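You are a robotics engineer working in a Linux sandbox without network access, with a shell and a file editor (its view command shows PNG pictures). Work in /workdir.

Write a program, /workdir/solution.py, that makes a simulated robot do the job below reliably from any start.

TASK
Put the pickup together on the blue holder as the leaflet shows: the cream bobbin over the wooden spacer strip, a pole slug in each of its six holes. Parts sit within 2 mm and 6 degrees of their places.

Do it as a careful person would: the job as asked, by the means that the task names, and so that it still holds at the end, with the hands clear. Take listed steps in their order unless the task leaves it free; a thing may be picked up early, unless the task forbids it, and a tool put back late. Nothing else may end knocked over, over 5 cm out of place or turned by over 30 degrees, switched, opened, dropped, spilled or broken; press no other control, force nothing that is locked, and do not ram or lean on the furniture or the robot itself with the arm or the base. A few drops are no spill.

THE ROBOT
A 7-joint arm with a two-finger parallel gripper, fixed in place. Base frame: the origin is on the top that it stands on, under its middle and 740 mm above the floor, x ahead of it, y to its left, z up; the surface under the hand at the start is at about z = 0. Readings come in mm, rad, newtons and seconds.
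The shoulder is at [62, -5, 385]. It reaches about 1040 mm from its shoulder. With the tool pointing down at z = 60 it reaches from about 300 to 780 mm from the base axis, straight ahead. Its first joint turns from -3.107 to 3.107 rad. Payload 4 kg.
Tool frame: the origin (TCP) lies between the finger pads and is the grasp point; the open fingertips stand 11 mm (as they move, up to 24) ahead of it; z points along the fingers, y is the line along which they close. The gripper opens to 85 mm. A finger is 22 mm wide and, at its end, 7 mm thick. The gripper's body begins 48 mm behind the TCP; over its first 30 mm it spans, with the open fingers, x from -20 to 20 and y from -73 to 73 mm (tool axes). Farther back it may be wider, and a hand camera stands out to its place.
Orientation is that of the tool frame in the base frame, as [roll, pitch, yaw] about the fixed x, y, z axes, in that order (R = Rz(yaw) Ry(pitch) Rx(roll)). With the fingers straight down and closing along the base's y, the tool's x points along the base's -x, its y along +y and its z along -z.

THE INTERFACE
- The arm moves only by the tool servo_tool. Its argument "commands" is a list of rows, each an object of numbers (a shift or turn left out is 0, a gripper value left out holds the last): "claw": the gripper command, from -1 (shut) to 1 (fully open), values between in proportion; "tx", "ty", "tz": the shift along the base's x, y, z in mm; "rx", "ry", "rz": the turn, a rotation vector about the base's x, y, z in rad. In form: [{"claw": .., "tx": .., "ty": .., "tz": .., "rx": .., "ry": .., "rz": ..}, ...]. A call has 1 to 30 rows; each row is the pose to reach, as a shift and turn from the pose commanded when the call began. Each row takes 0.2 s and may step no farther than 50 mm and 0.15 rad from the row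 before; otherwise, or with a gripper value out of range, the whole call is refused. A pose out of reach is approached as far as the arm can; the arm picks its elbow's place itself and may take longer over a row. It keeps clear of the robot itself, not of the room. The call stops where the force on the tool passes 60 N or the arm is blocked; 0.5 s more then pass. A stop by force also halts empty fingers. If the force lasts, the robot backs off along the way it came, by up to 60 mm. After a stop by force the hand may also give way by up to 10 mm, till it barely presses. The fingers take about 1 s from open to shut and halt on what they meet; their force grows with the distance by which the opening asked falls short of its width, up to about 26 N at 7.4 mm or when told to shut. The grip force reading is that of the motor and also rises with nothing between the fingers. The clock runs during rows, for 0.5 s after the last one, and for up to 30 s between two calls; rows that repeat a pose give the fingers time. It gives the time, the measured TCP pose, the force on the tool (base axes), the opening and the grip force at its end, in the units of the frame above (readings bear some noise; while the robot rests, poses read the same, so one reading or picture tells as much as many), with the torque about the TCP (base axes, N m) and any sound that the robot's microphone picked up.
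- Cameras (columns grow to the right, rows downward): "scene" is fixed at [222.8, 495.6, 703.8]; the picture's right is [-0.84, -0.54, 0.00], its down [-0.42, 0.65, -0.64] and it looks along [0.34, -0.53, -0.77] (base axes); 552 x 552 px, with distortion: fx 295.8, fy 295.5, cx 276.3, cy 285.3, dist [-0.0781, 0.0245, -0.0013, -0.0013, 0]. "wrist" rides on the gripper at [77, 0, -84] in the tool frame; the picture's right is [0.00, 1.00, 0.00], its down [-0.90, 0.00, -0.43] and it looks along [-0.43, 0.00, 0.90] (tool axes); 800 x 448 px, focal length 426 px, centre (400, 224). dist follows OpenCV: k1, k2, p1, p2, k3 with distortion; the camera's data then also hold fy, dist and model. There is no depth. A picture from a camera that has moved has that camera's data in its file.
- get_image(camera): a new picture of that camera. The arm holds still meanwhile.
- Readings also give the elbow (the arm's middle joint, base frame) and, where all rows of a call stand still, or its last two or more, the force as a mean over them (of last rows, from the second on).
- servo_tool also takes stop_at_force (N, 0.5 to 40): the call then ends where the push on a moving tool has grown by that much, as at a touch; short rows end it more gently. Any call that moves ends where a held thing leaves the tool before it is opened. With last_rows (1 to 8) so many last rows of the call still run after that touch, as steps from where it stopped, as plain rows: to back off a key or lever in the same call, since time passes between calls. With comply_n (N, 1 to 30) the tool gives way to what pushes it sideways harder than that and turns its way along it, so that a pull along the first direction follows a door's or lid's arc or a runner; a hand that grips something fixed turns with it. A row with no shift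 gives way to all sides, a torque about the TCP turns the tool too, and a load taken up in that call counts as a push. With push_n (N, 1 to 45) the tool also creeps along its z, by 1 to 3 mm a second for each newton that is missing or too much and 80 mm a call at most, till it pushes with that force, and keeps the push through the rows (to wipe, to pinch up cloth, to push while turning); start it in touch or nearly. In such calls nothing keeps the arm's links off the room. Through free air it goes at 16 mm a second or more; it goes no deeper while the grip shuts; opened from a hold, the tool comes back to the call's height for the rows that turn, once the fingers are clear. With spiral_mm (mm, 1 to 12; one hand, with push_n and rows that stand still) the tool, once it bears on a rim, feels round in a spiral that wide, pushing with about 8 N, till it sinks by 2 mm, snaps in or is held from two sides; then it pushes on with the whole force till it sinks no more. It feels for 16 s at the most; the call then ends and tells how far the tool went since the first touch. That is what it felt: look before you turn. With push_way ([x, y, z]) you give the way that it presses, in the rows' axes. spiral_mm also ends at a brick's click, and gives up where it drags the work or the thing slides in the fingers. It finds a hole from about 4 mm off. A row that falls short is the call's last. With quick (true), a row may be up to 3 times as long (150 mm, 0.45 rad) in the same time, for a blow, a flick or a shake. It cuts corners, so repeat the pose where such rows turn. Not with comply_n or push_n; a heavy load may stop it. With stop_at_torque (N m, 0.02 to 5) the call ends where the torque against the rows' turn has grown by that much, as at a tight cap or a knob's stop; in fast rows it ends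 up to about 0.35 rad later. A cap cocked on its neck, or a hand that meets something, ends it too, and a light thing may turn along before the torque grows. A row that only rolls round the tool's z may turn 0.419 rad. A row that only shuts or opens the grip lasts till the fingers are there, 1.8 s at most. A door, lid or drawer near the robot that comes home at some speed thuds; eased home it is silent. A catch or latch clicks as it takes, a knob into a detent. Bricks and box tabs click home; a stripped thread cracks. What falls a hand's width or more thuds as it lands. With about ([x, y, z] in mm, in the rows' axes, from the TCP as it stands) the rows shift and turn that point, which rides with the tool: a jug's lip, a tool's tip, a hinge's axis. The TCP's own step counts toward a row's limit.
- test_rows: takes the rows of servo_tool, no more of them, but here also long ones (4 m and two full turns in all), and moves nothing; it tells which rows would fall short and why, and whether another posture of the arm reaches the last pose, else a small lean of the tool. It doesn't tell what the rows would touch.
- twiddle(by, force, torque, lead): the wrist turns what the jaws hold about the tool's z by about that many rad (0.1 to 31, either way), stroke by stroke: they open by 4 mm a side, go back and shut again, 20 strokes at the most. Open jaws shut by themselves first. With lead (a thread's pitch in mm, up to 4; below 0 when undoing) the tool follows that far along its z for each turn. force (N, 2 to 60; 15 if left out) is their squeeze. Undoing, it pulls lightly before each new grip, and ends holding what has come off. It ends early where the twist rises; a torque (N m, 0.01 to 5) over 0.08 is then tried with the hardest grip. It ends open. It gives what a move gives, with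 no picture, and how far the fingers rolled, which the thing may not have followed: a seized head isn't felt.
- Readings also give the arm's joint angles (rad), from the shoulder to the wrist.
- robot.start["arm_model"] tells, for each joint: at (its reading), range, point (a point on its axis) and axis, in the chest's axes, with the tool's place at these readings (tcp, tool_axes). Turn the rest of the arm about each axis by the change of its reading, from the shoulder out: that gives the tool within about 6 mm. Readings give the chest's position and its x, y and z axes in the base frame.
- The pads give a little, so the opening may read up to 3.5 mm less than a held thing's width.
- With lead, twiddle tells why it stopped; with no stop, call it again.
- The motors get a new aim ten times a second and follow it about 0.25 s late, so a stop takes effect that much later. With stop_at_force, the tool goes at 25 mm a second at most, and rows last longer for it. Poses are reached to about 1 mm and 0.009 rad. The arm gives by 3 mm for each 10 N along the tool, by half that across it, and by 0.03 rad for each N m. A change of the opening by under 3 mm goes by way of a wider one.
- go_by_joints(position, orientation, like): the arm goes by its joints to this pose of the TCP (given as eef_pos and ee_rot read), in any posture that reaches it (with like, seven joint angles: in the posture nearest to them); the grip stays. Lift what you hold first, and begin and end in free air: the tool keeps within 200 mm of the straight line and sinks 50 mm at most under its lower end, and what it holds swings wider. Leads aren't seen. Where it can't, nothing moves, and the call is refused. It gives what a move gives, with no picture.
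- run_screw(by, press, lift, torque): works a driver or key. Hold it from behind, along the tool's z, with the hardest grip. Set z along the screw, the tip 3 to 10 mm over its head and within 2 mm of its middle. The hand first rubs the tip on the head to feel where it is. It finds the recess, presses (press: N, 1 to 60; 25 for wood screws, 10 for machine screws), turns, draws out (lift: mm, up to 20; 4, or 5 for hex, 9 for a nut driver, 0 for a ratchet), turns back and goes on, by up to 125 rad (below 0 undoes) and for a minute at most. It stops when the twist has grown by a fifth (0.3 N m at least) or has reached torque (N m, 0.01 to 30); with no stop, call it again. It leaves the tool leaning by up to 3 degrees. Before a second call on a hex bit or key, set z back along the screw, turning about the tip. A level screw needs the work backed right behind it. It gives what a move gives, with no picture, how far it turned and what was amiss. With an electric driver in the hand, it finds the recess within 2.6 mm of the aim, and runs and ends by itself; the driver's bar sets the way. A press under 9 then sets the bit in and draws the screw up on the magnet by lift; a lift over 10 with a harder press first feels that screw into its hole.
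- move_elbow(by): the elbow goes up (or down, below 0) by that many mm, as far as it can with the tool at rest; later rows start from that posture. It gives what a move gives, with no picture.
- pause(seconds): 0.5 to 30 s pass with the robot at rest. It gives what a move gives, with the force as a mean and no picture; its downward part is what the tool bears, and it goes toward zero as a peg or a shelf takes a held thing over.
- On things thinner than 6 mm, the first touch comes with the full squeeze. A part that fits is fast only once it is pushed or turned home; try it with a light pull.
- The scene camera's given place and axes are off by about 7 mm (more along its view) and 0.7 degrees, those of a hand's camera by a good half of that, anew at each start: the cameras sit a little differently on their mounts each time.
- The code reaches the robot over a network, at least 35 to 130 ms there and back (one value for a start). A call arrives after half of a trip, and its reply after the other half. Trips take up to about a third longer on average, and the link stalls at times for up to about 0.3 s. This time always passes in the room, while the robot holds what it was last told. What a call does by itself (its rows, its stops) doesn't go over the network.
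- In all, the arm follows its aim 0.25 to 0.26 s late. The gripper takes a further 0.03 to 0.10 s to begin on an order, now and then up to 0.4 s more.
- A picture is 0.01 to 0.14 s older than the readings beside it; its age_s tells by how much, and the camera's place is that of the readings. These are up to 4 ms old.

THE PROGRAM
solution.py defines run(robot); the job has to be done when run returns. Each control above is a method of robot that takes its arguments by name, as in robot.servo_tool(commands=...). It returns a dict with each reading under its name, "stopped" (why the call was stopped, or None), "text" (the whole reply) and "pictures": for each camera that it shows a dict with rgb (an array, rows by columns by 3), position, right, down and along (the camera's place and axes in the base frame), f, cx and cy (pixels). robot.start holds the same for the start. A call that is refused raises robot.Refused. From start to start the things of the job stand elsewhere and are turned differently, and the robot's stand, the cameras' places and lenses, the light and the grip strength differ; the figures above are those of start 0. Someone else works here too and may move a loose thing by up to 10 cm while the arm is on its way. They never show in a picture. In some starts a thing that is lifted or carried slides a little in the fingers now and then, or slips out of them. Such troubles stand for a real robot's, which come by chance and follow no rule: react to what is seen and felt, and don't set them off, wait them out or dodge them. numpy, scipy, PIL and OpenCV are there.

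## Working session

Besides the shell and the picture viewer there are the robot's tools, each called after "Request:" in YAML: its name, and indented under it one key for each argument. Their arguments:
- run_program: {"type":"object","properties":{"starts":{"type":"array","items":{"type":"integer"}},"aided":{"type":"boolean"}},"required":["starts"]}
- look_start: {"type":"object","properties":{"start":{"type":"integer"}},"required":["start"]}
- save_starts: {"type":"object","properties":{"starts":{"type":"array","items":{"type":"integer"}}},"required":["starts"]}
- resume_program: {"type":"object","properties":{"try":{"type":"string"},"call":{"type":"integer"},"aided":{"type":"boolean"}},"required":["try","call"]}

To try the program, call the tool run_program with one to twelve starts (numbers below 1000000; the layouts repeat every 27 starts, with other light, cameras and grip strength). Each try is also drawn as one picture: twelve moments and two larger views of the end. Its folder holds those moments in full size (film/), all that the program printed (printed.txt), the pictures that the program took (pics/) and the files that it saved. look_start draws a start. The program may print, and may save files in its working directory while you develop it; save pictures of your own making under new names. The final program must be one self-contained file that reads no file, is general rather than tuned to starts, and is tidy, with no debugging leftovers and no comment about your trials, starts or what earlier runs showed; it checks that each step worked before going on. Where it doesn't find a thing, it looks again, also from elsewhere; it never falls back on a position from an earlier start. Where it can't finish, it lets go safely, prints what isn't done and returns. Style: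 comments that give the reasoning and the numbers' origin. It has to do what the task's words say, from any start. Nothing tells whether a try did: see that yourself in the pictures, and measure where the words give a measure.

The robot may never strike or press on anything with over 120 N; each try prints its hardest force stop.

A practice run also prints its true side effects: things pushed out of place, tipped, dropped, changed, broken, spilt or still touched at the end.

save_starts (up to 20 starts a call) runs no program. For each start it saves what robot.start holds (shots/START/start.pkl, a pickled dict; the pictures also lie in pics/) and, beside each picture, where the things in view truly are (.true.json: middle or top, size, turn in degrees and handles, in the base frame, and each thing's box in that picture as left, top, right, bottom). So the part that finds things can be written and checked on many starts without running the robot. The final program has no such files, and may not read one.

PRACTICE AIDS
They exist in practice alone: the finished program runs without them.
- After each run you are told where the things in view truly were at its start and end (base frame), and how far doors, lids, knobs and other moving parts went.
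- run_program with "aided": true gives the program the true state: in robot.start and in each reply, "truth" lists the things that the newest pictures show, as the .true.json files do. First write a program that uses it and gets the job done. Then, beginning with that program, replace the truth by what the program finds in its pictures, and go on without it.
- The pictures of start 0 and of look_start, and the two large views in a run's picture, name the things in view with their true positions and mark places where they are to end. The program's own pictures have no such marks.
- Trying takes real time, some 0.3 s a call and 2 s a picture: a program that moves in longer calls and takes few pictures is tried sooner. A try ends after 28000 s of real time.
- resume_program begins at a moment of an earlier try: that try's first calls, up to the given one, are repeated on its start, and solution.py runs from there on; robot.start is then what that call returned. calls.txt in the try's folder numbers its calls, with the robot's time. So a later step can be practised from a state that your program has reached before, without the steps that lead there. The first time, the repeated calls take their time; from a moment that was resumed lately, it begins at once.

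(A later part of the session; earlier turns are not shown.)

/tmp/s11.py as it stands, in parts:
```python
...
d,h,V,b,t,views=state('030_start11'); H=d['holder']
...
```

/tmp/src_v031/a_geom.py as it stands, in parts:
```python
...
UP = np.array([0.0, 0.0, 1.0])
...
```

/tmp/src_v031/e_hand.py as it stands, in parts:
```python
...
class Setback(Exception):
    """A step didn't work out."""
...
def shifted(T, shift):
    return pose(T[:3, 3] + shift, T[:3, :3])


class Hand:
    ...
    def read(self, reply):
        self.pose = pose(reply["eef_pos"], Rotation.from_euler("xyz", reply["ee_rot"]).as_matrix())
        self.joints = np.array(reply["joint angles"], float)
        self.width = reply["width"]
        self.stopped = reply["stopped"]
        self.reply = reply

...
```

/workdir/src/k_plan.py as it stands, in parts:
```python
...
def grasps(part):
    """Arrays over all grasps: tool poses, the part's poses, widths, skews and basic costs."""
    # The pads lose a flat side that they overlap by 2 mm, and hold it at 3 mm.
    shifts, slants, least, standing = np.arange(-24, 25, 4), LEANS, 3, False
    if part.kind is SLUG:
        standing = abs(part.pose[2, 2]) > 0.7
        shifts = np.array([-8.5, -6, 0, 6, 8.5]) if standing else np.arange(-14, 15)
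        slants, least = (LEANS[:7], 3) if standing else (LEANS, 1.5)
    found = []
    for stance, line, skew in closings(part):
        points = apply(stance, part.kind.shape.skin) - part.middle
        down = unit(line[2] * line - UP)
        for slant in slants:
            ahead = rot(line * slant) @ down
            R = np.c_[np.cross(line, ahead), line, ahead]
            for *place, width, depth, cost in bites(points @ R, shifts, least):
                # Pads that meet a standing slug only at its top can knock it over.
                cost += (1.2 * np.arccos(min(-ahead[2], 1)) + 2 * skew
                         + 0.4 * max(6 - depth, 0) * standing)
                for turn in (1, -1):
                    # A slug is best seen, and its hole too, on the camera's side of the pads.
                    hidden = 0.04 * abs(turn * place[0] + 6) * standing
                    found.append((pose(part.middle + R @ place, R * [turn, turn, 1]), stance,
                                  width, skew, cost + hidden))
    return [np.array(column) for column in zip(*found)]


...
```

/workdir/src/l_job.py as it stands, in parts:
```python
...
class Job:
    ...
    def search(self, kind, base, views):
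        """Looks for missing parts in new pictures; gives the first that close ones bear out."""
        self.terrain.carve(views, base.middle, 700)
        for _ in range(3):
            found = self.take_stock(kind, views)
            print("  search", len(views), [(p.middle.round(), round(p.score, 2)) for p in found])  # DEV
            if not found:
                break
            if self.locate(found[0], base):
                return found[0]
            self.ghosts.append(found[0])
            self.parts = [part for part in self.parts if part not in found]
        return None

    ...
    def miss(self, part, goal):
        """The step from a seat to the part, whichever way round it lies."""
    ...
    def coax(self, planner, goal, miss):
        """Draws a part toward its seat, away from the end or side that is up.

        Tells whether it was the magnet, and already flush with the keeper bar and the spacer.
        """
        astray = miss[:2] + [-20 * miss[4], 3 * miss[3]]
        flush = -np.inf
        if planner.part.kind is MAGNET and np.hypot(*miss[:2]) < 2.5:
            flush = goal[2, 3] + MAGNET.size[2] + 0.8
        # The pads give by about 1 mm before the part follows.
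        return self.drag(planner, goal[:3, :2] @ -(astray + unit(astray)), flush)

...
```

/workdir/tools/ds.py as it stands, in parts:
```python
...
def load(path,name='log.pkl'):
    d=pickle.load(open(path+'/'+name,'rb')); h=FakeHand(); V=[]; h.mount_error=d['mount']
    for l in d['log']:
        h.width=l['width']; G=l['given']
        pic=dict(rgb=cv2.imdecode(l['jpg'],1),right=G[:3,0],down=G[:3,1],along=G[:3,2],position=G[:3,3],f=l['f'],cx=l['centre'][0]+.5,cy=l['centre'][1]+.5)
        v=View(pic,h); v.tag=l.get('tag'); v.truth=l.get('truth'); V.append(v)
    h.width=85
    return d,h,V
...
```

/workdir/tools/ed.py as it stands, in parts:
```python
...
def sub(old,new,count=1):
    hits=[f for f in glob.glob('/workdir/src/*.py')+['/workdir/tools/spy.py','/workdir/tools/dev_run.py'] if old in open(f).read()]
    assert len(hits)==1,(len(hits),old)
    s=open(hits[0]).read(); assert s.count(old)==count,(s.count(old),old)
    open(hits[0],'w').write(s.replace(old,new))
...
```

```bash
cd /workdir; python3 - <<'EOF'
exec(open('tools/ed.py').read())
sub('''        astray = miss[:2] + [-20 * miss[4], 3 * miss[3]]
''','''        astray = miss[:2] + [-20 * miss[4], 3 * miss[3]]
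        # Whatever the pictures say, it can't be lower than its seat.
        planner.part.pose = shifted(planner.part.pose, max(-miss[2], 0) * UP)
''')
sub('''    return [np.array(column) for column in zip(*found)]''','''    if not found:
        raise Setback("it offers the fingers no hold")
    return [np.array(column) for column in zip(*found)]''')
EOF
tools/mk.sh tools/spy.py tools/dev_run.py >/dev/null; sed -n 14,90p src/a_geom.py; sed -n 110,150p src/b_shape.py
```

```text
# Poses are 4 x 4 matrices in mm.
# ---------------------------------------------------------------------------------------------

def pose(place=(0, 0, 0), turn=None):
    T = np.eye(4)
    T[:3, 3] = place
    if turn is not None:
        T[:3, :3] = turn
    return T


def rot(vector):
    return Rotation.from_rotvec(np.asarray(vector, float)).as_matrix()


def rotvec(R):
    return Rotation.from_matrix(R[:3, :3]).as_rotvec()


def rot_x(angle):
    return rot([angle, 0, 0])


def rot_y(angle):
    return rot([0, angle, 0])


def rot_z(angle):
    return rot([0, 0, angle])


def inv(T):
    return pose(-T[:3, :3].T @ T[:3, 3], T[:3, :3].T)


def apply(T, points):
    return np.asarray(points, float) @ T[:3, :3].T + T[:3, 3]


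def nudge(T, step):
    """T shifted by step[:3] and turned by step[3:], both in its own axes."""
    return T @ pose(step[:3], rot(step[3:]))


def offset(A, B):
    """The step for which nudge(A, step) is B."""
    D = inv(A) @ B
    return np.r_[D[:3, 3], rotvec(D)]


def unit(v):
    v = np.asarray(v, float)
    return v / (np.linalg.norm(v, axis=-1, keepdims=True) + 1e-12)


def wrap(angle):
    return (angle + np.pi) % (2 * np.pi) - np.pi


def swing(a, b):
    """The least turn that takes the direction a to the direction b."""
    axis = np.cross(a, b)
    return rot(unit(axis) * np.arctan2(np.linalg.norm(axis), np.dot(a, b)))


def heading(T):
    return np.arctan2(T[1, 0], T[0, 0])


def lean(T):
    """Angle between a thing's own z and the vertical."""
    return np.arccos(np.clip(T[2, 2], -1, 1))
        inner = (facing.min(1) > 0) & (height[:, 0] > 0)
        seen = (facing.max(1) > 0) & ~(inner & (height[:, 0] * facing[:, 1] < blur))
        rows = [np.c_[points, tangents, weight][seen]]
        for x, y, radius, z0, z1, end, weight in self.rounds:
            far = np.hypot(eye[0] - x, eye[1] - y)
            if far < 1.5 * radius:
                continue
            count = max(2, int((z1 - z0) / min(self.spacing, 1.5) + 0.73))
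            z = z0 + (z1 - z0) * (np.arange(count) + 0.5) / count
            for s in (1, -1):
                angle = np.arctan2(eye[1] - y, eye[0] - x) + s * np.arccos(radius / far)
                if end * np.cos(angle) >= 0:
                    row = np.tile([x + radius * np.cos(angle), y + radius * np.sin(angle), 0,
                                   0, 0, 1, weight], (count, 1))
                    row[:, 2] = z
                    rows.append(row)
        rows = np.vstack(rows)
        rows = rows[~self.hides(rows[:, :3], eye)]
        return rows[:, :3], rows[:, 3:6], rows[:, 6]

    def hides(self, points, eye, grow=-0.1):
        """Whether a solid, grown by so much, lies between each point and the eye (own axes)."""
        normals, limits = self.solids[..., :3], self.solids[..., 3] + grow
        room = limits - np.tensordot(points, normals, (1, 2))
        rate = room - (limits - normals @ eye)
        with np.errstate(divide="ignore", invalid="ignore"):
            at = room / rate
        enters = np.where(rate < 0, at, 0).max(2).clip(0)
        leaves = np.where(rate > 0, at, np.where((rate == 0) & (room < 0), -1, 1)).min(2)
        return (enters < leaves.clip(None, 1)).any(1)

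    def distance(self, points):
        """About how far the points (own axes) lie outside the solids; below 0 inside."""
        beyond = np.tensordot(points, self.solids[..., :3], (1, 2)) - self.solids[..., 3]
        return beyond.max(2).min(1)
```

Request:
run_program:
  starts: [108,109,110,111,112,113,114,115,116]
  aided: true

```text
start 108: the program ran to its end; ended at 512 s after 481 calls; force stops 0; side effects: none; picture: runs/032_start108/film.png
truly, at the start (base frame, mm): pickup baseplate middle [710.0, -7.0, 16.0], turned 159.0 degrees; bar magnet middle [581.0, 135.0, 2.0], turned 120.0 degrees; spacer strip middle [665.0, -197.0, 19.0], turned 135.0 degrees; black bobbin middle [480.0, -43.0, 15.0], turned -39.0 degrees; cream bobbin middle [449.0, 193.0, 6.0], turned -160.0 degrees; pole slug middle [483.0, 105.0, 16.0], turned 43.0 degrees; pole slug middle [560.0, 106.0, 16.0], turned 96.0 degrees; pole slug middle [626.0, 25.0, 16.0], turned 41.0 degrees; pole slug middle [710.0, -85.0, 16.0], turned -55.0 degrees
truly, at the end (base frame, mm): pickup baseplate middle [611.0, -53.0, 36.0], turned 135.0 degrees; black bobbin middle [618.0, -46.0, 45.0], turned -45.0 degrees; cream bobbin middle [605.0, -59.0, 45.0], turned 135.0 degrees; pole slug middle [588.0, -42.0, 45.0], turned -10.0 degrees; pole slug middle [594.0, -49.0, 45.0], turned 0.0 degrees; pole slug middle [615.0, -70.0, 45.0], turned -30.0 degrees; pole slug middle [608.0, -63.0, 45.0], turned 31.0 degrees; pole slug middle [601.0, -56.0, 45.0], turned 0.0 degrees; pole slug middle [623.0, -77.0, 45.0], turned -82.0 degrees; pickup holder middle [612.0, -53.0, 20.0], turned 135.0 degrees; pickup parts board middle [612.0, -53.0, 9.0], turned 135.0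 degrees; knob box middle [463.0, -110.0, 11.0], turned 131.0 degrees; string box middle [408.0, -165.0, 9.0], turned 138.0 degrees; tailpiece middle [502.0, -233.0, 7.0], turned 132.0 degrees; saddle bridge middle [547.0, -278.0, 7.0], turned 138.0 degrees; green mailer left inner wall middle [333.0, -85.0, 2.0], turned to -0.0 degrees (shut 90.0, open 0.0)
truly, parts that move: green mailer left front ear turns from 90 (shut) to 0 (open) degrees: -0 at the start, -0 to -0 on the way, -0 at the end; green mailer left inner wall turns from 90 (shut) to 0 (open) degrees: -0 at the start, -0 to -0 on the way, -0 at the end; green mailer left wall top turns from 90 (shut) to 0 (open) degrees: -0 at the start, -0 to -0 on the way, -0 at the end; green mailer left outer wall turns from 90 (shut) to 0 (open) degrees: -0 at the start, -0 to -0 on the way, -0 at the end; green mailer left back ear turns from 90 (shut) to 0 (open) degrees: 0 at the start, 0 to 0 on the way, 0 at the end; green mailer front wall turns from 90 (shut) to 0 (open) degrees: 0 at the start, 0 to 0 on the way, 0 at the end; green mailer back wall turns from 90 (shut) to 0 (open) degrees: -0 at the start, -0 to -0 on the way, -0 at the end; green mailer right front ear turns from 90 (shut) to 0 (open) degrees: -0 at the start, -0 to -0 on the way, -0 at the end
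The pickup is put together.
t 942 cpu 69 calls 481

start 109: the program ran to its end; ended at 622 s after 517 calls; force stops 0; side effects: none; picture: runs/032_start109/film.png
truly, at the start (base frame, mm): pickup baseplate middle [636.0, 495.0, 11.0], turned -3.0 degrees; bar magnet middle [484.0, 480.0, 11.0], turned -60.0 degrees; spacer strip middle [610.0, 331.0, 19.0], turned 180.0 degrees; black bobbin middle [513.0, 327.0, 15.0], turned -160.0 degrees; cream bobbin middle [492.0, 248.0, 13.0], turned 172.0 degrees; pole slug middle [668.0, 322.0, 16.0], turned -110.0 degrees; pole slug middle [497.0, 288.0, 7.0], turned 68.0 degrees; pole slug middle [590.0, 299.0, 7.0], turned -129.0 degrees; switch tip middle [510.0, -20.0, 23.0], turned -180.0 degrees; thumbwheel middle [510.0, 20.0, 25.0], turned 180.0 degrees; thumbwheel middle [510.0, 60.0, 25.0], turned 180.0 degrees; dome knob middle [583.0, -26.0, 9.0], turned -180.0 degrees; thumbwheel block middle [510.0, 20.0, 15.0], turned -180.0 degrees; dome knob middle [583.0, 32.0, 9.0], turned -180.0 degrees; dome knob middle [583.0, 90.0, 9.0], turned -180.0 degrees; pick tin middle [405.0, 96.0, 9.0], turned 178.0 degrees
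truly, at the end (base frame, mm): pickup baseplate middle [469.0, 395.0, 36.0], turned -180.0 degrees; black bobbin middle [469.0, 405.0, 45.0], turned -180.0 degrees; cream bobbin middle [470.0, 385.0, 44.0], turned 180.0 degrees; pole slug middle [445.0, 385.0, 45.0], turned 156.0 degrees; pole slug middle [484.0, 385.0, 45.0], turned 14.0 degrees; pole slug middle [474.0, 385.0, 45.0], turned -73.0 degrees; pole slug middle [464.0, 385.0, 45.0], turned -16.0 degrees; pole slug middle [454.0, 385.0, 45.0], turned 18.0 degrees; pole slug middle [494.0, 385.0, 45.0], turned 135.0 degrees; knob box middle [405.0, 250.0, 11.0], turned 176.0 degrees; pickup holder middle [470.0, 395.0, 20.0], turned 180.0 degrees; pickup parts board middle [470.0, 395.0, 9.0], turned 180.0 degrees; string box middle [405.0, 172.0, 9.0], turned -177.0 degrees; tailpiece middle [524.0, 188.0, 7.0], turned 173.0 degrees; green mailer left inner wall middle [296.0, 175.0, 2.0], turned to -0.0 degrees (shut 90.0, open 0.0); green mailer left wall top middle [263.0, 175.0, 2.0], turned to -0.0 degrees (shut 90.0, open 0.0)
truly, parts that move: green mailer left front ear turns from 90 (shut) to 0 (open) degrees: -0 at the start, -0 to -0 on the way, -0 at the end; green mailer left inner wall turns from 90 (shut) to 0 (open) degrees: -0 at the start, -0 to -0 on the way, -0 at the end; green mailer left wall top turns from 90 (shut) to 0 (open) degrees: -0 at the start, -0 to -0 on the way, -0 at the end; green mailer left outer wall turns from 90 (shut) to 0 (open) degrees: -0 at the start, -0 to -0 on the way, -0 at the end; green mailer left back ear turns from 90 (shut) to 0 (open) degrees: 0 at the start, 0 to 0 on the way, 0 at the end; green mailer front wall turns from 90 (shut) to 0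 (open) degrees: 0 at the start, 0 to 0 on the way, 0 at the end; green mailer back wall turns from 90 (shut) to 0 (open) degrees: -0 at the start, -0 to -0 on the way, -0 at the end; green mailer right front ear turns from 90 (shut) to 0 (open) degrees: -0 at the start, -0 to -0 on the way, -0 at the end
The pickup is put together.
t 1062 cpu 105 calls 517

start 110: the program ran to its end; ended at 542 s after 503 calls; force stops 0; side effects: none; picture: runs/032_start110/film.png
truly, at the start (base frame, mm): pickup baseplate middle [610.0, 440.0, 20.0], turned -180.0 degrees; bar magnet middle [491.0, 480.0, 11.0], turned -35.0 degrees; spacer strip middle [610.0, 331.0, 19.0], turned -180.0 degrees; black bobbin middle [186.0, 389.0, 6.0], turned 147.0 degrees; cream bobbin middle [412.0, 478.0, 15.0], turned -28.0 degrees; pole slug middle [201.0, 313.0, 7.0], turned -98.0 degrees; pole slug middle [256.0, 498.0, 7.0], turned 133.0 degrees; pole slug middle [329.0, 474.0, 16.0], turned 49.0 degrees; pole slug middle [252.0, 310.0, 7.0], turned -32.0 degrees; pole slug middle [409.0, 523.0, 7.0], turned 21.0 degrees; pole slug middle [549.0, 483.0, 16.0], turned 15.0 degrees; pickup holder middle [470.0, 395.0, 20.0], turned -180.0 degrees; pickup parts board middle [470.0, 395.0, 9.0], turned -180.0 degrees; green mailer left front ear middle [217.0, 256.0, 2.0], turned to -0.0 degrees (shut 90.0, open 0.0); knob box middle [405.0, 250.0, 11.0], turned 176.0 degrees; green mailer front wall middle [100.0, 257.0, 2.0], turned to 0.0 degrees (shut 90.0, open 0.0)
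truly, at the end (base frame, mm): pickup baseplate middle [471.0, 396.0, 36.0], turned -180.0 degrees; black bobbin middle [471.0, 406.0, 45.0], turned -180.0 degrees; cream bobbin middle [471.0, 386.0, 44.0], turned 0.0 degrees; pole slug middle [477.0, 386.0, 45.0], turned -174.0 degrees; pole slug middle [487.0, 387.0, 45.0], turned 167.0 degrees; pole slug middle [496.0, 386.0, 45.0], turned -20.0 degrees; pole slug middle [456.0, 386.0, 45.0], turned -39.0 degrees; pole slug middle [446.0, 386.0, 45.0], turned -51.0 degrees; pole slug middle [466.0, 386.0, 45.0], turned -29.0 degrees; knob box middle [405.0, 250.0, 11.0], turned 176.0 degrees; pickup holder middle [470.0, 395.0, 20.0], turned -180.0 degrees; pickup parts board middle [470.0, 395.0, 9.0], turned 180.0 degrees; string box middle [405.0, 172.0, 9.0], turned -177.0 degrees; tailpiece middle [520.0, 190.0, 7.0], turned 177.0 degrees; green mailer left inner wall middle [296.0, 175.0, 2.0], turned to -0.0 degrees (shut 90.0, open 0.0); saddle bridge middle [583.0, 190.0, 7.0], turned -177.0 degrees
truly, parts that move: green mailer left front ear turns from 90 (shut) to 0 (open) degrees: -0 at the start, -0 to -0 on the way, -0 at the end; green mailer front wall turns from 90 (shut) to 0 (open) degrees: 0 at the start, 0 to 0 on the way, 0 at the end; green mailer left inner wall turns from 90 (shut) to 0 (open) degrees: -0 at the start, -0 to -0 on the way, -0 at the end; green mailer left wall top turns from 90 (shut) to 0 (open) degrees: -0 at the start, -0 to -0 on the way, -0 at the end; green mailer left outer wall turns from 90 (shut) to 0 (open) degrees: -0 at the start, -0 to -0 on the way, -0 at the end; green mailer left back ear turns from 90 (shut) to 0 (open) degrees: 0 at the start, 0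 to 0 on the way, 0 at the end; green mailer back wall turns from 90 (shut) to 0 (open) degrees: -0 at the start, -0 to -0 on the way, -0 at the end; green mailer right front ear turns from 90 (shut) to 0 (open) degrees: -0 at the start, -0 to -0 on the way, -0 at the end
pole slug: the fingers met something beside it
The pickup is put together.
t 948 cpu 72 calls 503

start 111: the program ran to its end; ended at 566 s after 498 calls; force stops 0; side effects: none; picture: runs/032_start111/film.png
truly, at the start (base frame, mm): pickup baseplate middle [636.0, 444.0, 20.0], turned -76.0 degrees; bar magnet middle [618.0, 240.0, 2.0], turned 9.0 degrees; spacer strip middle [660.0, 331.0, 19.0], turned -180.0 degrees; black bobbin middle [342.0, 318.0, 15.0], turned 35.0 degrees; cream bobbin middle [601.0, 283.0, 6.0], turned -175.0 degrees; pole slug middle [523.0, 521.0, 7.0], turned 180.0 degrees; pole slug middle [455.0, 508.0, 7.0], turned 6.0 degrees; pole slug middle [500.0, 300.0, 7.0], turned 141.0 degrees; pole slug middle [378.0, 387.0, 16.0], turned 140.0 degrees; pole slug middle [581.0, 339.0, 16.0], turned 31.0 degrees; knob box middle [455.0, 250.0, 11.0], turned 176.0 degrees; pickup holder middle [520.0, 395.0, 20.0], turned -180.0 degrees; pickup parts board middle [520.0, 395.0, 9.0], turned -180.0 degrees; green mailer left front ear middle [267.0, 256.0, 2.0], turned to -0.0 degrees (shut 90.0, open 0.0); string box middle [455.0, 172.0, 9.0], turned -177.0 degrees; green mailer left inner wall middle [346.0, 175.0, 2.0], turned to -0.0 degrees (shut 90.0, open 0.0)
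truly, at the end (base frame, mm): pickup baseplate middle [520.0, 395.0, 36.0], turned 180.0 degrees; black bobbin middle [520.0, 405.0, 45.0], turned 0.0 degrees; cream bobbin middle [520.0, 385.0, 45.0], turned 180.0 degrees; pole slug middle [495.0, 386.0, 45.0], turned 135.0 degrees; pole slug middle [525.0, 386.0, 45.0], turned -16.0 degrees; pole slug middle [505.0, 386.0, 45.0], turned 42.0 degrees; pole slug middle [515.0, 385.0, 45.0], turned 107.0 degrees; pole slug middle [535.0, 386.0, 45.0], turned -121.0 degrees; pole slug middle [545.0, 385.0, 45.0], turned 2.0 degrees; knob box middle [455.0, 250.0, 11.0], turned 176.0 degrees; pickup holder middle [520.0, 395.0, 20.0], turned -180.0 degrees; pickup parts board middle [520.0, 395.0, 9.0], turned -180.0 degrees; string box middle [455.0, 172.0, 9.0], turned -177.0 degrees; tailpiece middle [570.0, 190.0, 7.0], turned 177.0 degrees; green mailer left inner wall middle [346.0, 175.0, 2.0], turned to -0.0 degrees (shut 90.0, open 0.0); pick tin middle [455.0, 96.0, 9.0], turned 178.0 degrees
truly, parts that move: green mailer left front ear turns from 90 (shut) to 0 (open) degrees: -0 at the start, -0 to -0 on the way, -0 at the end; green mailer left inner wall turns from 90 (shut) to 0 (open) degrees: -0 at the start, -0 to -0 on the way, -0 at the end; green mailer left wall top turns from 90 (shut) to 0 (open) degrees: -0 at the start, -0 to -0 on the way, -0 at the end; green mailer left outer wall turns from 90 (shut) to 0 (open) degrees: -0 at the start, -0 to -0 on the way, -0 at the end; green mailer left back ear turns from 90 (shut) to 0 (open) degrees: 0 at the start, 0 to 0 on the way, 0 at the end; green mailer front wall turns from 90 (shut) to 0 (open) degrees: 0 at the start, 0 to 0 on the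 way, 0 at the end; green mailer back wall turns from 90 (shut) to 0 (open) degrees: -0 at the start, -0 to -0 on the way, -0 at the end; green mailer right front ear turns from 90 (shut) to 0 (open) degrees: -0 at the start, -0 to -0 on the way, -0 at the end
The pickup is put together.
t 967 cpu 66 calls 498

start 112: the program ran to its end; ended at 703 s after 591 calls; force stops 0; side effects: none; picture: runs/032_start112/film.png
truly, at the start (base frame, mm): pickup baseplate middle [484.0, -71.0, 11.0], turned 140.0 degrees; bar magnet middle [579.0, -61.0, 16.0], turned -34.0 degrees; spacer strip middle [524.0, -56.0, 19.0], turned 135.0 degrees; black bobbin middle [203.0, 111.0, 8.0], turned -132.0 degrees; cream bobbin middle [619.0, -11.0, 15.0], turned -152.0 degrees; pole slug middle [327.0, 326.0, 7.0], turned -22.0 degrees; pole slug middle [332.0, 90.0, 2.0], turned 138.0 degrees; pole slug middle [577.0, 26.0, 16.0], turned -167.0 degrees; pole slug middle [506.0, 162.0, 16.0], turned 80.0 degrees; pole slug middle [475.0, 247.0, 7.0], turned -134.0 degrees; green mailer left front ear middle [150.0, 193.0, 2.0], turned to -0.0 degrees (shut 90.0, open 0.0); green mailer front wall middle [78.0, 286.0, 2.0], turned to 0.0 degrees (shut 90.0, open 0.0); pickup holder middle [470.0, 89.0, 20.0], turned 135.0 degrees; pickup parts board middle [470.0, 89.0, 9.0], turned 135.0 degrees; knob box middle [322.0, 32.0, 11.0], turned 131.0 degrees; green mailer left outer wall middle [93.0, 134.0, 2.0], turned to -0.0 degrees (shut 90.0, open 0.0)
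truly, at the end (base frame, mm): pickup baseplate middle [470.0, 89.0, 36.0], turned 135.0 degrees; black bobbin middle [476.0, 96.0, 45.0], turned 135.0 degrees; cream bobbin middle [464.0, 82.0, 45.0], turned 135.0 degrees; pole slug middle [460.0, 85.0, 45.0], turned -123.0 degrees; pole slug middle [481.0, 64.0, 45.0], turned 119.0 degrees; pole slug middle [446.0, 100.0, 45.0], turned -118.0 degrees; pole slug middle [467.0, 78.0, 45.0], turned 148.0 degrees; pole slug middle [474.0, 72.0, 45.0], turned 32.0 degrees; pole slug middle [453.0, 93.0, 45.0], turned 150.0 degrees; pickup holder middle [470.0, 89.0, 20.0], turned 135.0 degrees; pickup parts board middle [470.0, 89.0, 9.0], turned 135.0 degrees; knob box middle [322.0, 32.0, 11.0], turned 131.0 degrees; string box middle [267.0, -23.0, 9.0], turned 138.0 degrees; tailpiece middle [361.0, -92.0, 7.0], turned 132.0 degrees; saddle bridge middle [405.0, -136.0, 7.0], turned 138.0 degrees; pick tin middle [213.0, -77.0, 9.0], turned 133.0 degrees
truly, parts that move: green mailer left front ear turns from 90 (shut) to 0 (open) degrees: -0 at the start, -0 to -0 on the way, -0 at the end; green mailer front wall turns from 90 (shut) to 0 (open) degrees: 0 at the start, 0 to 0 on the way, 0 at the end; green mailer left outer wall turns from 90 (shut) to 0 (open) degrees: -0 at the start, -0 to -0 on the way, -0 at the end; green mailer left inner wall turns from 90 (shut) to 0 (open) degrees: 0 at the start, 0 to 0 on the way, 0 at the end; green mailer left wall top turns from 90 (shut) to 0 (open) degrees: -0 at the start, -0 to -0 on the way, -0 at the end; green mailer right front ear turns from 90 (shut) to 0 (open) degrees: -0 at the start, -0 to -0 on the way, 0 at the end; green mailer left back ear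 turns from 90 (shut) to 0 (open) degrees: 0 at the start, 0 to 0 on the way, -0 at the end
pole slug: it slipped out of the fingers
The pickup is put together.
t 1140 cpu 116 calls 591

start 113: the program ran to its end; ended at 616 s after 560 calls; force stops 0; side effects: none; picture: runs/032_start113/film.png
truly, at the start (base frame, mm): pickup baseplate middle [503.0, 480.0, 20.0], turned 16.0 degrees; bar magnet middle [666.0, 386.0, 11.0], turned -174.0 degrees; spacer strip middle [610.0, 331.0, 19.0], turned -180.0 degrees; black bobbin middle [262.0, 308.0, 15.0], turned 5.0 degrees; cream bobbin middle [554.0, 260.0, 6.0], turned 155.0 degrees; pole slug middle [433.0, 477.0, 16.0], turned 175.0 degrees; pole slug middle [270.0, 364.0, 16.0], turned -89.0 degrees; pole slug middle [692.0, 305.0, 7.0], turned -105.0 degrees; pole slug middle [646.0, 496.0, 7.0], turned 128.0 degrees; pickup holder middle [470.0, 395.0, 20.0], turned -180.0 degrees; knob box middle [405.0, 250.0, 11.0], turned 176.0 degrees; pickup parts board middle [470.0, 395.0, 9.0], turned -180.0 degrees; green mailer left front ear middle [217.0, 256.0, 2.0], turned to -0.0 degrees (shut 90.0, open 0.0); green mailer left inner wall middle [296.0, 175.0, 2.0], turned to -0.0 degrees (shut 90.0, open 0.0); green mailer left wall top middle [263.0, 175.0, 2.0], turned to -0.0 degrees (shut 90.0, open 0.0); string box middle [405.0, 172.0, 9.0], turned -177.0 degrees
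truly, at the end (base frame, mm): pickup baseplate middle [471.0, 395.0, 36.0], turned 180.0 degrees; black bobbin middle [471.0, 406.0, 45.0], turned 0.0 degrees; cream bobbin middle [471.0, 386.0, 44.0], turned 0.0 degrees; pole slug middle [466.0, 386.0, 45.0], turned 140.0 degrees; pole slug middle [447.0, 385.0, 45.0], turned 141.0 degrees; pole slug middle [496.0, 386.0, 45.0], turned -145.0 degrees; pole slug middle [456.0, 386.0, 45.0], turned 105.0 degrees; pole slug middle [486.0, 386.0, 45.0], turned -138.0 degrees; pole slug middle [476.0, 386.0, 45.0], turned 168.0 degrees; pickup holder middle [470.0, 395.0, 20.0], turned -180.0 degrees; pickup parts board middle [470.0, 395.0, 9.0], turned 180.0 degrees; knob box middle [405.0, 250.0, 11.0], turned 176.0 degrees; tailpiece middle [526.0, 204.0, 7.0], turned 174.0 degrees; string box middle [405.0, 172.0, 9.0], turned -177.0 degrees; green mailer left inner wall middle [296.0, 175.0, 2.0], turned to -0.0 degrees (shut 90.0, open 0.0); green mailer left front ear middle [217.0, 256.0, 2.0], turned to -0.0 degrees (shut 90.0, open 0.0)
truly, parts that move: green mailer left front ear turns from 90 (shut) to 0 (open) degrees: -0 at the start, -0 to -0 on the way, -0 at the end; green mailer left inner wall turns from 90 (shut) to 0 (open) degrees: -0 at the start, -0 to -0 on the way, -0 at the end; green mailer left wall top turns from 90 (shut) to 0 (open) degrees: -0 at the start, -0 to -0 on the way, -0 at the end; green mailer left outer wall turns from 90 (shut) to 0 (open) degrees: -0 at the start, -0 to -0 on the way, -0 at the end; green mailer left back ear turns from 90 (shut) to 0 (open) degrees: 0 at the start, 0 to 0 on the way, 0 at the end; green mailer front wall turns from 90 (shut) to 0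 (open) degrees: 0 at the start, 0 to 0 on the way, 0 at the end; green mailer back wall turns from 90 (shut) to 0 (open) degrees: -0 at the start, -0 to -0 on the way, -0 at the end; green mailer right front ear turns from 90 (shut) to 0 (open) degrees: -0 at the start, -0 to -0 on the way, -0 at the end
magnet: the fingers didn't get it
The pickup is put together.
t 1062 cpu 98 calls 560

start 114: the program ran to its end; ended at 549 s after 537 calls; force stops 0; side effects: none; picture: runs/032_start114/film.png
truly, at the start (base frame, mm): pickup baseplate middle [636.0, 464.0, 20.0], turned -19.0 degrees; bar magnet middle [660.0, 342.0, 11.0], turned 84.0 degrees; spacer strip middle [610.0, 331.0, 19.0], turned -180.0 degrees; black bobbin middle [198.0, 425.0, 6.0], turned -80.0 degrees; cream bobbin middle [541.0, 249.0, 6.0], turned -23.0 degrees; pole slug middle [549.0, 455.0, 16.0], turned 64.0 degrees; pole slug middle [521.0, 480.0, 16.0], turned 53.0 degrees; pole slug middle [512.0, 443.0, 16.0], turned 128.0 degrees; pole slug middle [400.0, 346.0, 16.0], turned -130.0 degrees; pole slug middle [504.0, 296.0, 7.0], turned 26.0 degrees; knob box middle [405.0, 250.0, 11.0], turned 176.0 degrees; string box middle [405.0, 172.0, 9.0], turned -177.0 degrees; tailpiece middle [520.0, 190.0, 7.0], turned 177.0 degrees; pick tin middle [405.0, 96.0, 9.0], turned 178.0 degrees; pickup holder middle [470.0, 395.0, 20.0], turned -180.0 degrees; green mailer left inner wall middle [296.0, 175.0, 2.0], turned to -0.0 degrees (shut 90.0, open 0.0)
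truly, at the end (base frame, mm): pickup baseplate middle [471.0, 396.0, 36.0], turned -180.0 degrees; black bobbin middle [471.0, 406.0, 45.0], turned -180.0 degrees; cream bobbin middle [471.0, 386.0, 45.0], turned 0.0 degrees; pole slug middle [476.0, 386.0, 45.0], turned 42.0 degrees; pole slug middle [496.0, 386.0, 45.0], turned 26.0 degrees; pole slug middle [447.0, 387.0, 45.0], turned -160.0 degrees; pole slug middle [456.0, 386.0, 45.0], turned -152.0 degrees; pole slug middle [486.0, 386.0, 45.0], turned -82.0 degrees; pole slug middle [466.0, 386.0, 45.0], turned -174.0 degrees; knob box middle [405.0, 250.0, 11.0], turned 176.0 degrees; pickup holder middle [470.0, 395.0, 20.0], turned -180.0 degrees; pickup parts board middle [470.0, 395.0, 9.0], turned 180.0 degrees; string box middle [405.0, 172.0, 9.0], turned -177.0 degrees; tailpiece middle [520.0, 190.0, 7.0], turned 177.0 degrees; green mailer left inner wall middle [296.0, 175.0, 2.0], turned to -0.0 degrees (shut 90.0, open 0.0); pick tin middle [405.0, 96.0, 9.0], turned 178.0 degrees
truly, parts that move: green mailer left inner wall turns from 90 (shut) to 0 (open) degrees: -0 at the start, -0 to -0 on the way, -0 at the end; green mailer left front ear turns from 90 (shut) to 0 (open) degrees: -0 at the start, -0 to -0 on the way, -0 at the end; green mailer left wall top turns from 90 (shut) to 0 (open) degrees: -0 at the start, -0 to -0 on the way, -0 at the end; green mailer left outer wall turns from 90 (shut) to 0 (open) degrees: -0 at the start, -0 to -0 on the way, -0 at the end; green mailer left back ear turns from 90 (shut) to 0 (open) degrees: 0 at the start, 0 to 0 on the way, 0 at the end; green mailer front wall turns from 90 (shut) to 0 (open) degrees: 0 at the start, 0 to 0 on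 the way, 0 at the end; green mailer back wall turns from 90 (shut) to 0 (open) degrees: -0 at the start, -0 to -0 on the way, -0 at the end; green mailer right front ear turns from 90 (shut) to 0 (open) degrees: -0 at the start, -0 to -0 on the way, -0 at the end
magnet: it isn't under the fingers
pole slug: the fingers didn't get it
The pickup is put together.
t 997 cpu 79 calls 537

start 115: the program ran to its end; ended at 622 s after 542 calls; force stops 0; side effects: none; picture: runs/032_start115/film.png
truly, at the start (base frame, mm): pickup baseplate middle [568.0, 406.0, 20.0], turned 88.0 degrees; bar magnet middle [491.0, 502.0, 8.0], turned 121.0 degrees; spacer strip middle [610.0, 331.0, 19.0], turned 180.0 degrees; black bobbin middle [520.0, 230.0, 6.0], turned 135.0 degrees; cream bobbin middle [332.0, 512.0, 6.0], turned -9.0 degrees; pole slug middle [320.0, 331.0, 16.0], turned 167.0 degrees; pole slug middle [534.0, 342.0, 16.0], turned -88.0 degrees; pole slug middle [226.0, 443.0, 7.0], turned -57.0 degrees; pole slug middle [481.0, 349.0, 16.0], turned -113.0 degrees; pole slug middle [356.0, 381.0, 16.0], turned -103.0 degrees; pickup holder middle [470.0, 395.0, 20.0], turned 180.0 degrees; pickup parts board middle [470.0, 395.0, 9.0], turned 180.0 degrees; green mailer left front ear middle [217.0, 256.0, 2.0], turned to -0.0 degrees (shut 90.0, open 0.0); knob box middle [405.0, 250.0, 11.0], turned 176.0 degrees; green mailer front wall middle [100.0, 257.0, 2.0], turned to 0.0 degrees (shut 90.0, open 0.0); green mailer left wall top middle [263.0, 175.0, 2.0], turned to -0.0 degrees (shut 90.0, open 0.0)
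truly, at the end (base frame, mm): pickup baseplate middle [470.0, 396.0, 36.0], turned -180.0 degrees; black bobbin middle [470.0, 406.0, 45.0], turned 180.0 degrees; cream bobbin middle [471.0, 386.0, 44.0], turned 0.0 degrees; pole slug middle [485.0, 386.0, 45.0], turned 126.0 degrees; pole slug middle [495.0, 386.0, 45.0], turned -110.0 degrees; pole slug middle [466.0, 386.0, 45.0], turned -139.0 degrees; pole slug middle [456.0, 386.0, 45.0], turned 160.0 degrees; pole slug middle [446.0, 386.0, 45.0], turned 46.0 degrees; pole slug middle [476.0, 386.0, 45.0], turned -169.0 degrees; pickup holder middle [470.0, 395.0, 20.0], turned -180.0 degrees; pickup parts board middle [470.0, 395.0, 9.0], turned 180.0 degrees; knob box middle [405.0, 250.0, 11.0], turned 176.0 degrees; string box middle [405.0, 172.0, 9.0], turned -177.0 degrees; tailpiece middle [503.0, 160.0, 7.0], turned 164.0 degrees; saddle bridge middle [583.0, 190.0, 7.0], turned -177.0 degrees; green mailer left inner wall middle [296.0, 175.0, 2.0], turned to -0.0 degrees (shut 90.0, open 0.0)
truly, parts that move: green mailer left front ear turns from 90 (shut) to 0 (open) degrees: -0 at the start, -0 to -0 on the way, -0 at the end; green mailer front wall turns from 90 (shut) to 0 (open) degrees: 0 at the start, 0 to 0 on the way, 0 at the end; green mailer left wall top turns from 90 (shut) to 0 (open) degrees: -0 at the start, -0 to -0 on the way, -0 at the end; green mailer left inner wall turns from 90 (shut) to 0 (open) degrees: -0 at the start, -0 to -0 on the way, -0 at the end; green mailer left outer wall turns from 90 (shut) to 0 (open) degrees: -0 at the start, -0 to -0 on the way, -0 at the end; green mailer left back ear turns from 90 (shut) to 0 (open) degrees: 0 at the start, 0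 to 0 on the way, 0 at the end; green mailer back wall turns from 90 (shut) to 0 (open) degrees: -0 at the start, -0 to -0 on the way, -0 at the end; green mailer right front ear turns from 90 (shut) to 0 (open) degrees: -0 at the start, -0 to -0 on the way, -0 at the end
The pickup is put together.
t 1043 cpu 70 calls 542

start 116: the program ran to its end; ended at 529 s after 477 calls; force stops 0; side effects: none; picture: runs/032_start116/film.png
truly, at the start (base frame, mm): pickup baseplate middle [630.0, 507.0, 13.0], turned 169.0 degrees; bar magnet middle [420.0, 464.0, 11.0], turned -159.0 degrees; spacer strip middle [610.0, 331.0, 19.0], turned 180.0 degrees; black bobbin middle [357.0, 323.0, 15.0], turned -146.0 degrees; cream bobbin middle [263.0, 495.0, 10.0], turned 17.0 degrees; pole slug middle [554.0, 316.0, 16.0], turned -31.0 degrees; pole slug middle [500.0, 476.0, 16.0], turned -28.0 degrees; pole slug middle [392.0, 386.0, 16.0], turned 21.0 degrees; pole slug middle [376.0, 507.0, 7.0], turned -34.0 degrees; knob box middle [405.0, 250.0, 11.0], turned 176.0 degrees; green mailer left front ear middle [217.0, 256.0, 2.0], turned to -0.0 degrees (shut 90.0, open 0.0); pickup holder middle [470.0, 395.0, 20.0], turned 180.0 degrees; pickup parts board middle [470.0, 395.0, 9.0], turned 180.0 degrees; green mailer left inner wall middle [296.0, 175.0, 2.0], turned to -0.0 degrees (shut 90.0, open 0.0); green mailer left wall top middle [263.0, 175.0, 2.0], turned to -0.0 degrees (shut 90.0, open 0.0); string box middle [405.0, 172.0, 9.0], turned -177.0 degrees
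truly, at the end (base frame, mm): pickup baseplate middle [470.0, 396.0, 36.0], turned -180.0 degrees; black bobbin middle [470.0, 405.0, 45.0], turned -180.0 degrees; cream bobbin middle [471.0, 387.0, 45.0], turned 0.0 degrees; pole slug middle [475.0, 387.0, 45.0], turned -76.0 degrees; pole slug middle [466.0, 386.0, 45.0], turned -74.0 degrees; pole slug middle [486.0, 386.0, 45.0], turned 16.0 degrees; pole slug middle [496.0, 387.0, 45.0], turned -165.0 degrees; pole slug middle [456.0, 387.0, 45.0], turned -14.0 degrees; pole slug middle [446.0, 386.0, 45.0], turned -137.0 degrees; knob box middle [405.0, 250.0, 11.0], turned 176.0 degrees; pickup holder middle [470.0, 395.0, 20.0], turned -180.0 degrees; pickup parts board middle [470.0, 395.0, 9.0], turned -180.0 degrees; string box middle [405.0, 172.0, 9.0], turned -177.0 degrees; tailpiece middle [520.0, 190.0, 7.0], turned 177.0 degrees; green mailer left inner wall middle [296.0, 175.0, 2.0], turned to -0.0 degrees (shut 90.0, open 0.0); pick tin middle [405.0, 96.0, 9.0], turned 178.0 degrees
truly, parts that move: green mailer left front ear turns from 90 (shut) to 0 (open) degrees: -0 at the start, -0 to -0 on the way, -0 at the end; green mailer left inner wall turns from 90 (shut) to 0 (open) degrees: -0 at the start, -0 to -0 on the way, -0 at the end; green mailer left wall top turns from 90 (shut) to 0 (open) degrees: -0 at the start, -0 to -0 on the way, -0 at the end; green mailer left outer wall turns from 90 (shut) to 0 (open) degrees: -0 at the start, -0 to -0 on the way, -0 at the end; green mailer left back ear turns from 90 (shut) to 0 (open) degrees: 0 at the start, 0 to 0 on the way, 0 at the end; green mailer front wall turns from 90 (shut) to 0 (open) degrees: 0 at the start, 0 to 0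 on the way, 0 at the end; green mailer back wall turns from 90 (shut) to 0 (open) degrees: -0 at the start, -0 to -0 on the way, -0 at the end; green mailer right front ear turns from 90 (shut) to 0 (open) degrees: -0 at the start, -0 to -0 on the way, -0 at the end
The pickup is put together.
t 928 cpu 63 calls 477
```

```bash
cd /workdir; cat > tools/ends.py <<'EOF'
import re,glob,sys,pickle,numpy as np
for f in sorted(glob.glob('/workdir/runs/*/out.txt')):
    run=f.split('/')[-2]
    if run[:3]<sys.argv[1]: continue
    s=open(f).read(); out=run
    for name,y in (('baseplate',0),('black bobbin',-9.6),('cream bobbin',9.6)):
        m=re.findall(r'last '+name+r' \S+ \[.*?\] \[.*?\] \[(.*?)\] \[(.*?)\]',s)
        if m:
            p=np.array(m[-1][0].split(),float); r=np.array(m[-1][1].split(),float); out+=f' | {name[:5]} {p[0]:5.2f} {p[1]-y:5.2f} z{p[2]:.1f} yaw{r[2]:4.1f}'
    try:
        d=pickle.load(open(f.replace('out.txt','log.pkl'),'rb')); H=d['holder']; h=[t for t in d['truth'] if t['name']=='pickup holder'][0]
        sl=np.array([t['centre'] for t in d['log'][-1]['truth']+d['log'][-2]['truth'] if 'slug' in t['name']]); q=(sl-H[:3,3])@H[:3,:3]
        e=np.c_[(q[:,0]+30)%10-5,q[:,1]-9.6]; out+=f' | slugs mean {e.mean(0).round(1)} max {np.linalg.norm(e,axis=1).max():.1f} H {H[:2,3].round(1)}'
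    except Exception as e: pass
    print(out)
EOF
python3 tools/ends.py 031; cat start0/pics/000_wrist.json | head -c 600; ls start0/pics shots/0/pics
```

```text
031_start17 | basep -0.79 -0.74 z16.8 yaw 0.0 | black -1.32 -0.47 z29.9 yaw-0.8 | cream -1.08 -1.05 z30.0 yaw 0.1 | slugs mean [-0.9 -0.7] max 1.6 H [612.  -52.7]
031_start18 | basep -0.50 -0.62 z16.6 yaw-0.2 | black -0.40 -0.55 z29.7 yaw 0.5 | cream -0.95 -1.12 z30.1 yaw-0.5 | slugs mean [-0.4 -0.8] max 1.9 H [611.6 -53.1]
031_start20 | basep -0.78  0.15 z16.1 yaw-0.4 | black -1.50 -0.42 z29.9 yaw-0.7 | cream -1.14  0.40 z30.0 yaw-0.7 | slugs mean [-1.4  0.5] max 1.5 H [469.6 395.1]
031_start23 | basep -0.89 -0.60 z17.0 yaw-0.0 | black -0.95 -1.03 z30.0 yaw-0.1 | cream -1.39 -1.18 z30.3 yaw-0.0 | slugs mean [-1.7 -1.3] max 2.6 H [611.5 -52.6]
031_start24 | basep -0.21 -0.69 z17.3 yaw-0.0 | black -0.77 -0.41 z30.9 yaw-0.0 | cream -0.28 -0.15 z29.8 yaw-0.1 | slugs mean [-0.2  0. ] max 0.7 H [519.8 395.3]
031_start25 | basep -0.16  0.37 z16.8 yaw-0.2 | black  0.64  0.69 z30.3 yaw 0.2 | cream -0.06  0.26 z30.5 yaw-0.2 | slugs mean [0.6 0.7] max 1.4 H [470.1 395.5]
031_start26 | basep -0.61  0.65 z16.0 yaw 0.1 | black -1.22 -0.31 z29.9 yaw 0.1 | cream -1.22  0.60 z30.2 yaw 0.1 | slugs mean [-0.5  0.6] max 1.0 H [612.3 -52.9]
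031_start38 | basep -0.98 -0.20 z15.6 yaw 0.3 | black -1.17 -0.02 z29.1 yaw 0.3 | cream -1.28 -0.15 z29.5 yaw-0.1 | slugs mean [-1.3 -0.4] max 1.9 H [470.2 395. ]
032_start108 | basep  0.39 -0.20 z16.3 yaw 0.1 | black  0.48  0.33 z29.5 yaw 0.1 | cream  0.01 -0.88 z29.9 yaw 0.0 | slugs mean [0.2 0.1] max 0.7 H [611.8 -52.8]
032_start109 | basep  0.60 -0.02 z17.0 yaw 0.3 | black  0.60 -0.96 z30.1 yaw 0.2 | cream  0.18 -0.52 z30.6 yaw-0.0 | slugs mean [0.7 0.4] max 1.0 H [469.9 395. ]
032_start110 | basep -0.73 -0.57 z16.1 yaw-0.0 | black -1.13 -0.97 z29.3 yaw 0.1 | cream -1.07 -1.02 z29.8 yaw-0.2 | slugs mean [-1.  -0.6] max 2.2 H [470.3 395.2]
032_start111 | basep  0.16 -0.36 z16.3 yaw-0.4 | black -0.32 -0.78 z29.8 yaw-0.4 | cream  0.06 -0.37 z29.9 yaw-0.1 | slugs mean [ 0.2 -0.5] max 0.9 H [520.2 394.7]
032_start112 | basep -0.02  0.12 z16.5 yaw-0.2 | black  0.59  0.32 z29.8 yaw 0.1 | cream -0.18 -0.72 z29.9 yaw-0.2 | slugs mean [ 0.1 -0.2] max 0.8 H [470.2  88.6]
032_start113 | basep -1.17 -0.04 z15.9 yaw 0.1 | black -1.66  0.61 z30.6 yaw-0.1 | cream -1.57  0.17 z29.9 yaw 0.1 | slugs mean [-1.2 -0.8] max 2.0 H [469.9 394.6]
032_start114 | basep -0.83 -0.76 z16.5 yaw-0.1 | black -1.18 -0.87 z30.0 yaw-0.2 | cream -1.36 -1.21 z30.3 yaw-0.0 | slugs mean [-1.3 -0.9] max 2.7 H [469.9 394.9]
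032_start115 | basep -0.43 -0.49 z16.3 yaw-0.1 | black -0.47 -1.10 z29.6 yaw 0.0 | cream -0.83 -0.98 z30.0 yaw 0.3 | slugs mean [-0.7 -0.3] max 1.0 H [470.  395.3]
032_start116 | basep -0.02 -0.79 z16.5 yaw-0.0 | black  0.27 -0.55 z29.8 yaw-0.1 | cream -0.54 -1.28 z29.8 yaw-0.0 | slugs mean [-1.  -1.2] max 2.1 H [469.8 394.9]
{"position": [471.0, -85.1, 404.3], "right": [-0.0015, 1.0, -0.0004], "down": [0.9027, 0.0016, 0.4303], "along": [0.4303, 0.0003, -0.9027], "f": 426.4, "cx": 400.0, "cy": 224.0, "age_s": 0.03}shots/0/pics:
000_scene.json
000_scene.png
000_scene.true.json
000_wrist.json
000_wrist.png
000_wrist.true.json

start0/pics:
000_scene.json
000_scene.png
000_wrist.json
000_wrist.png
```

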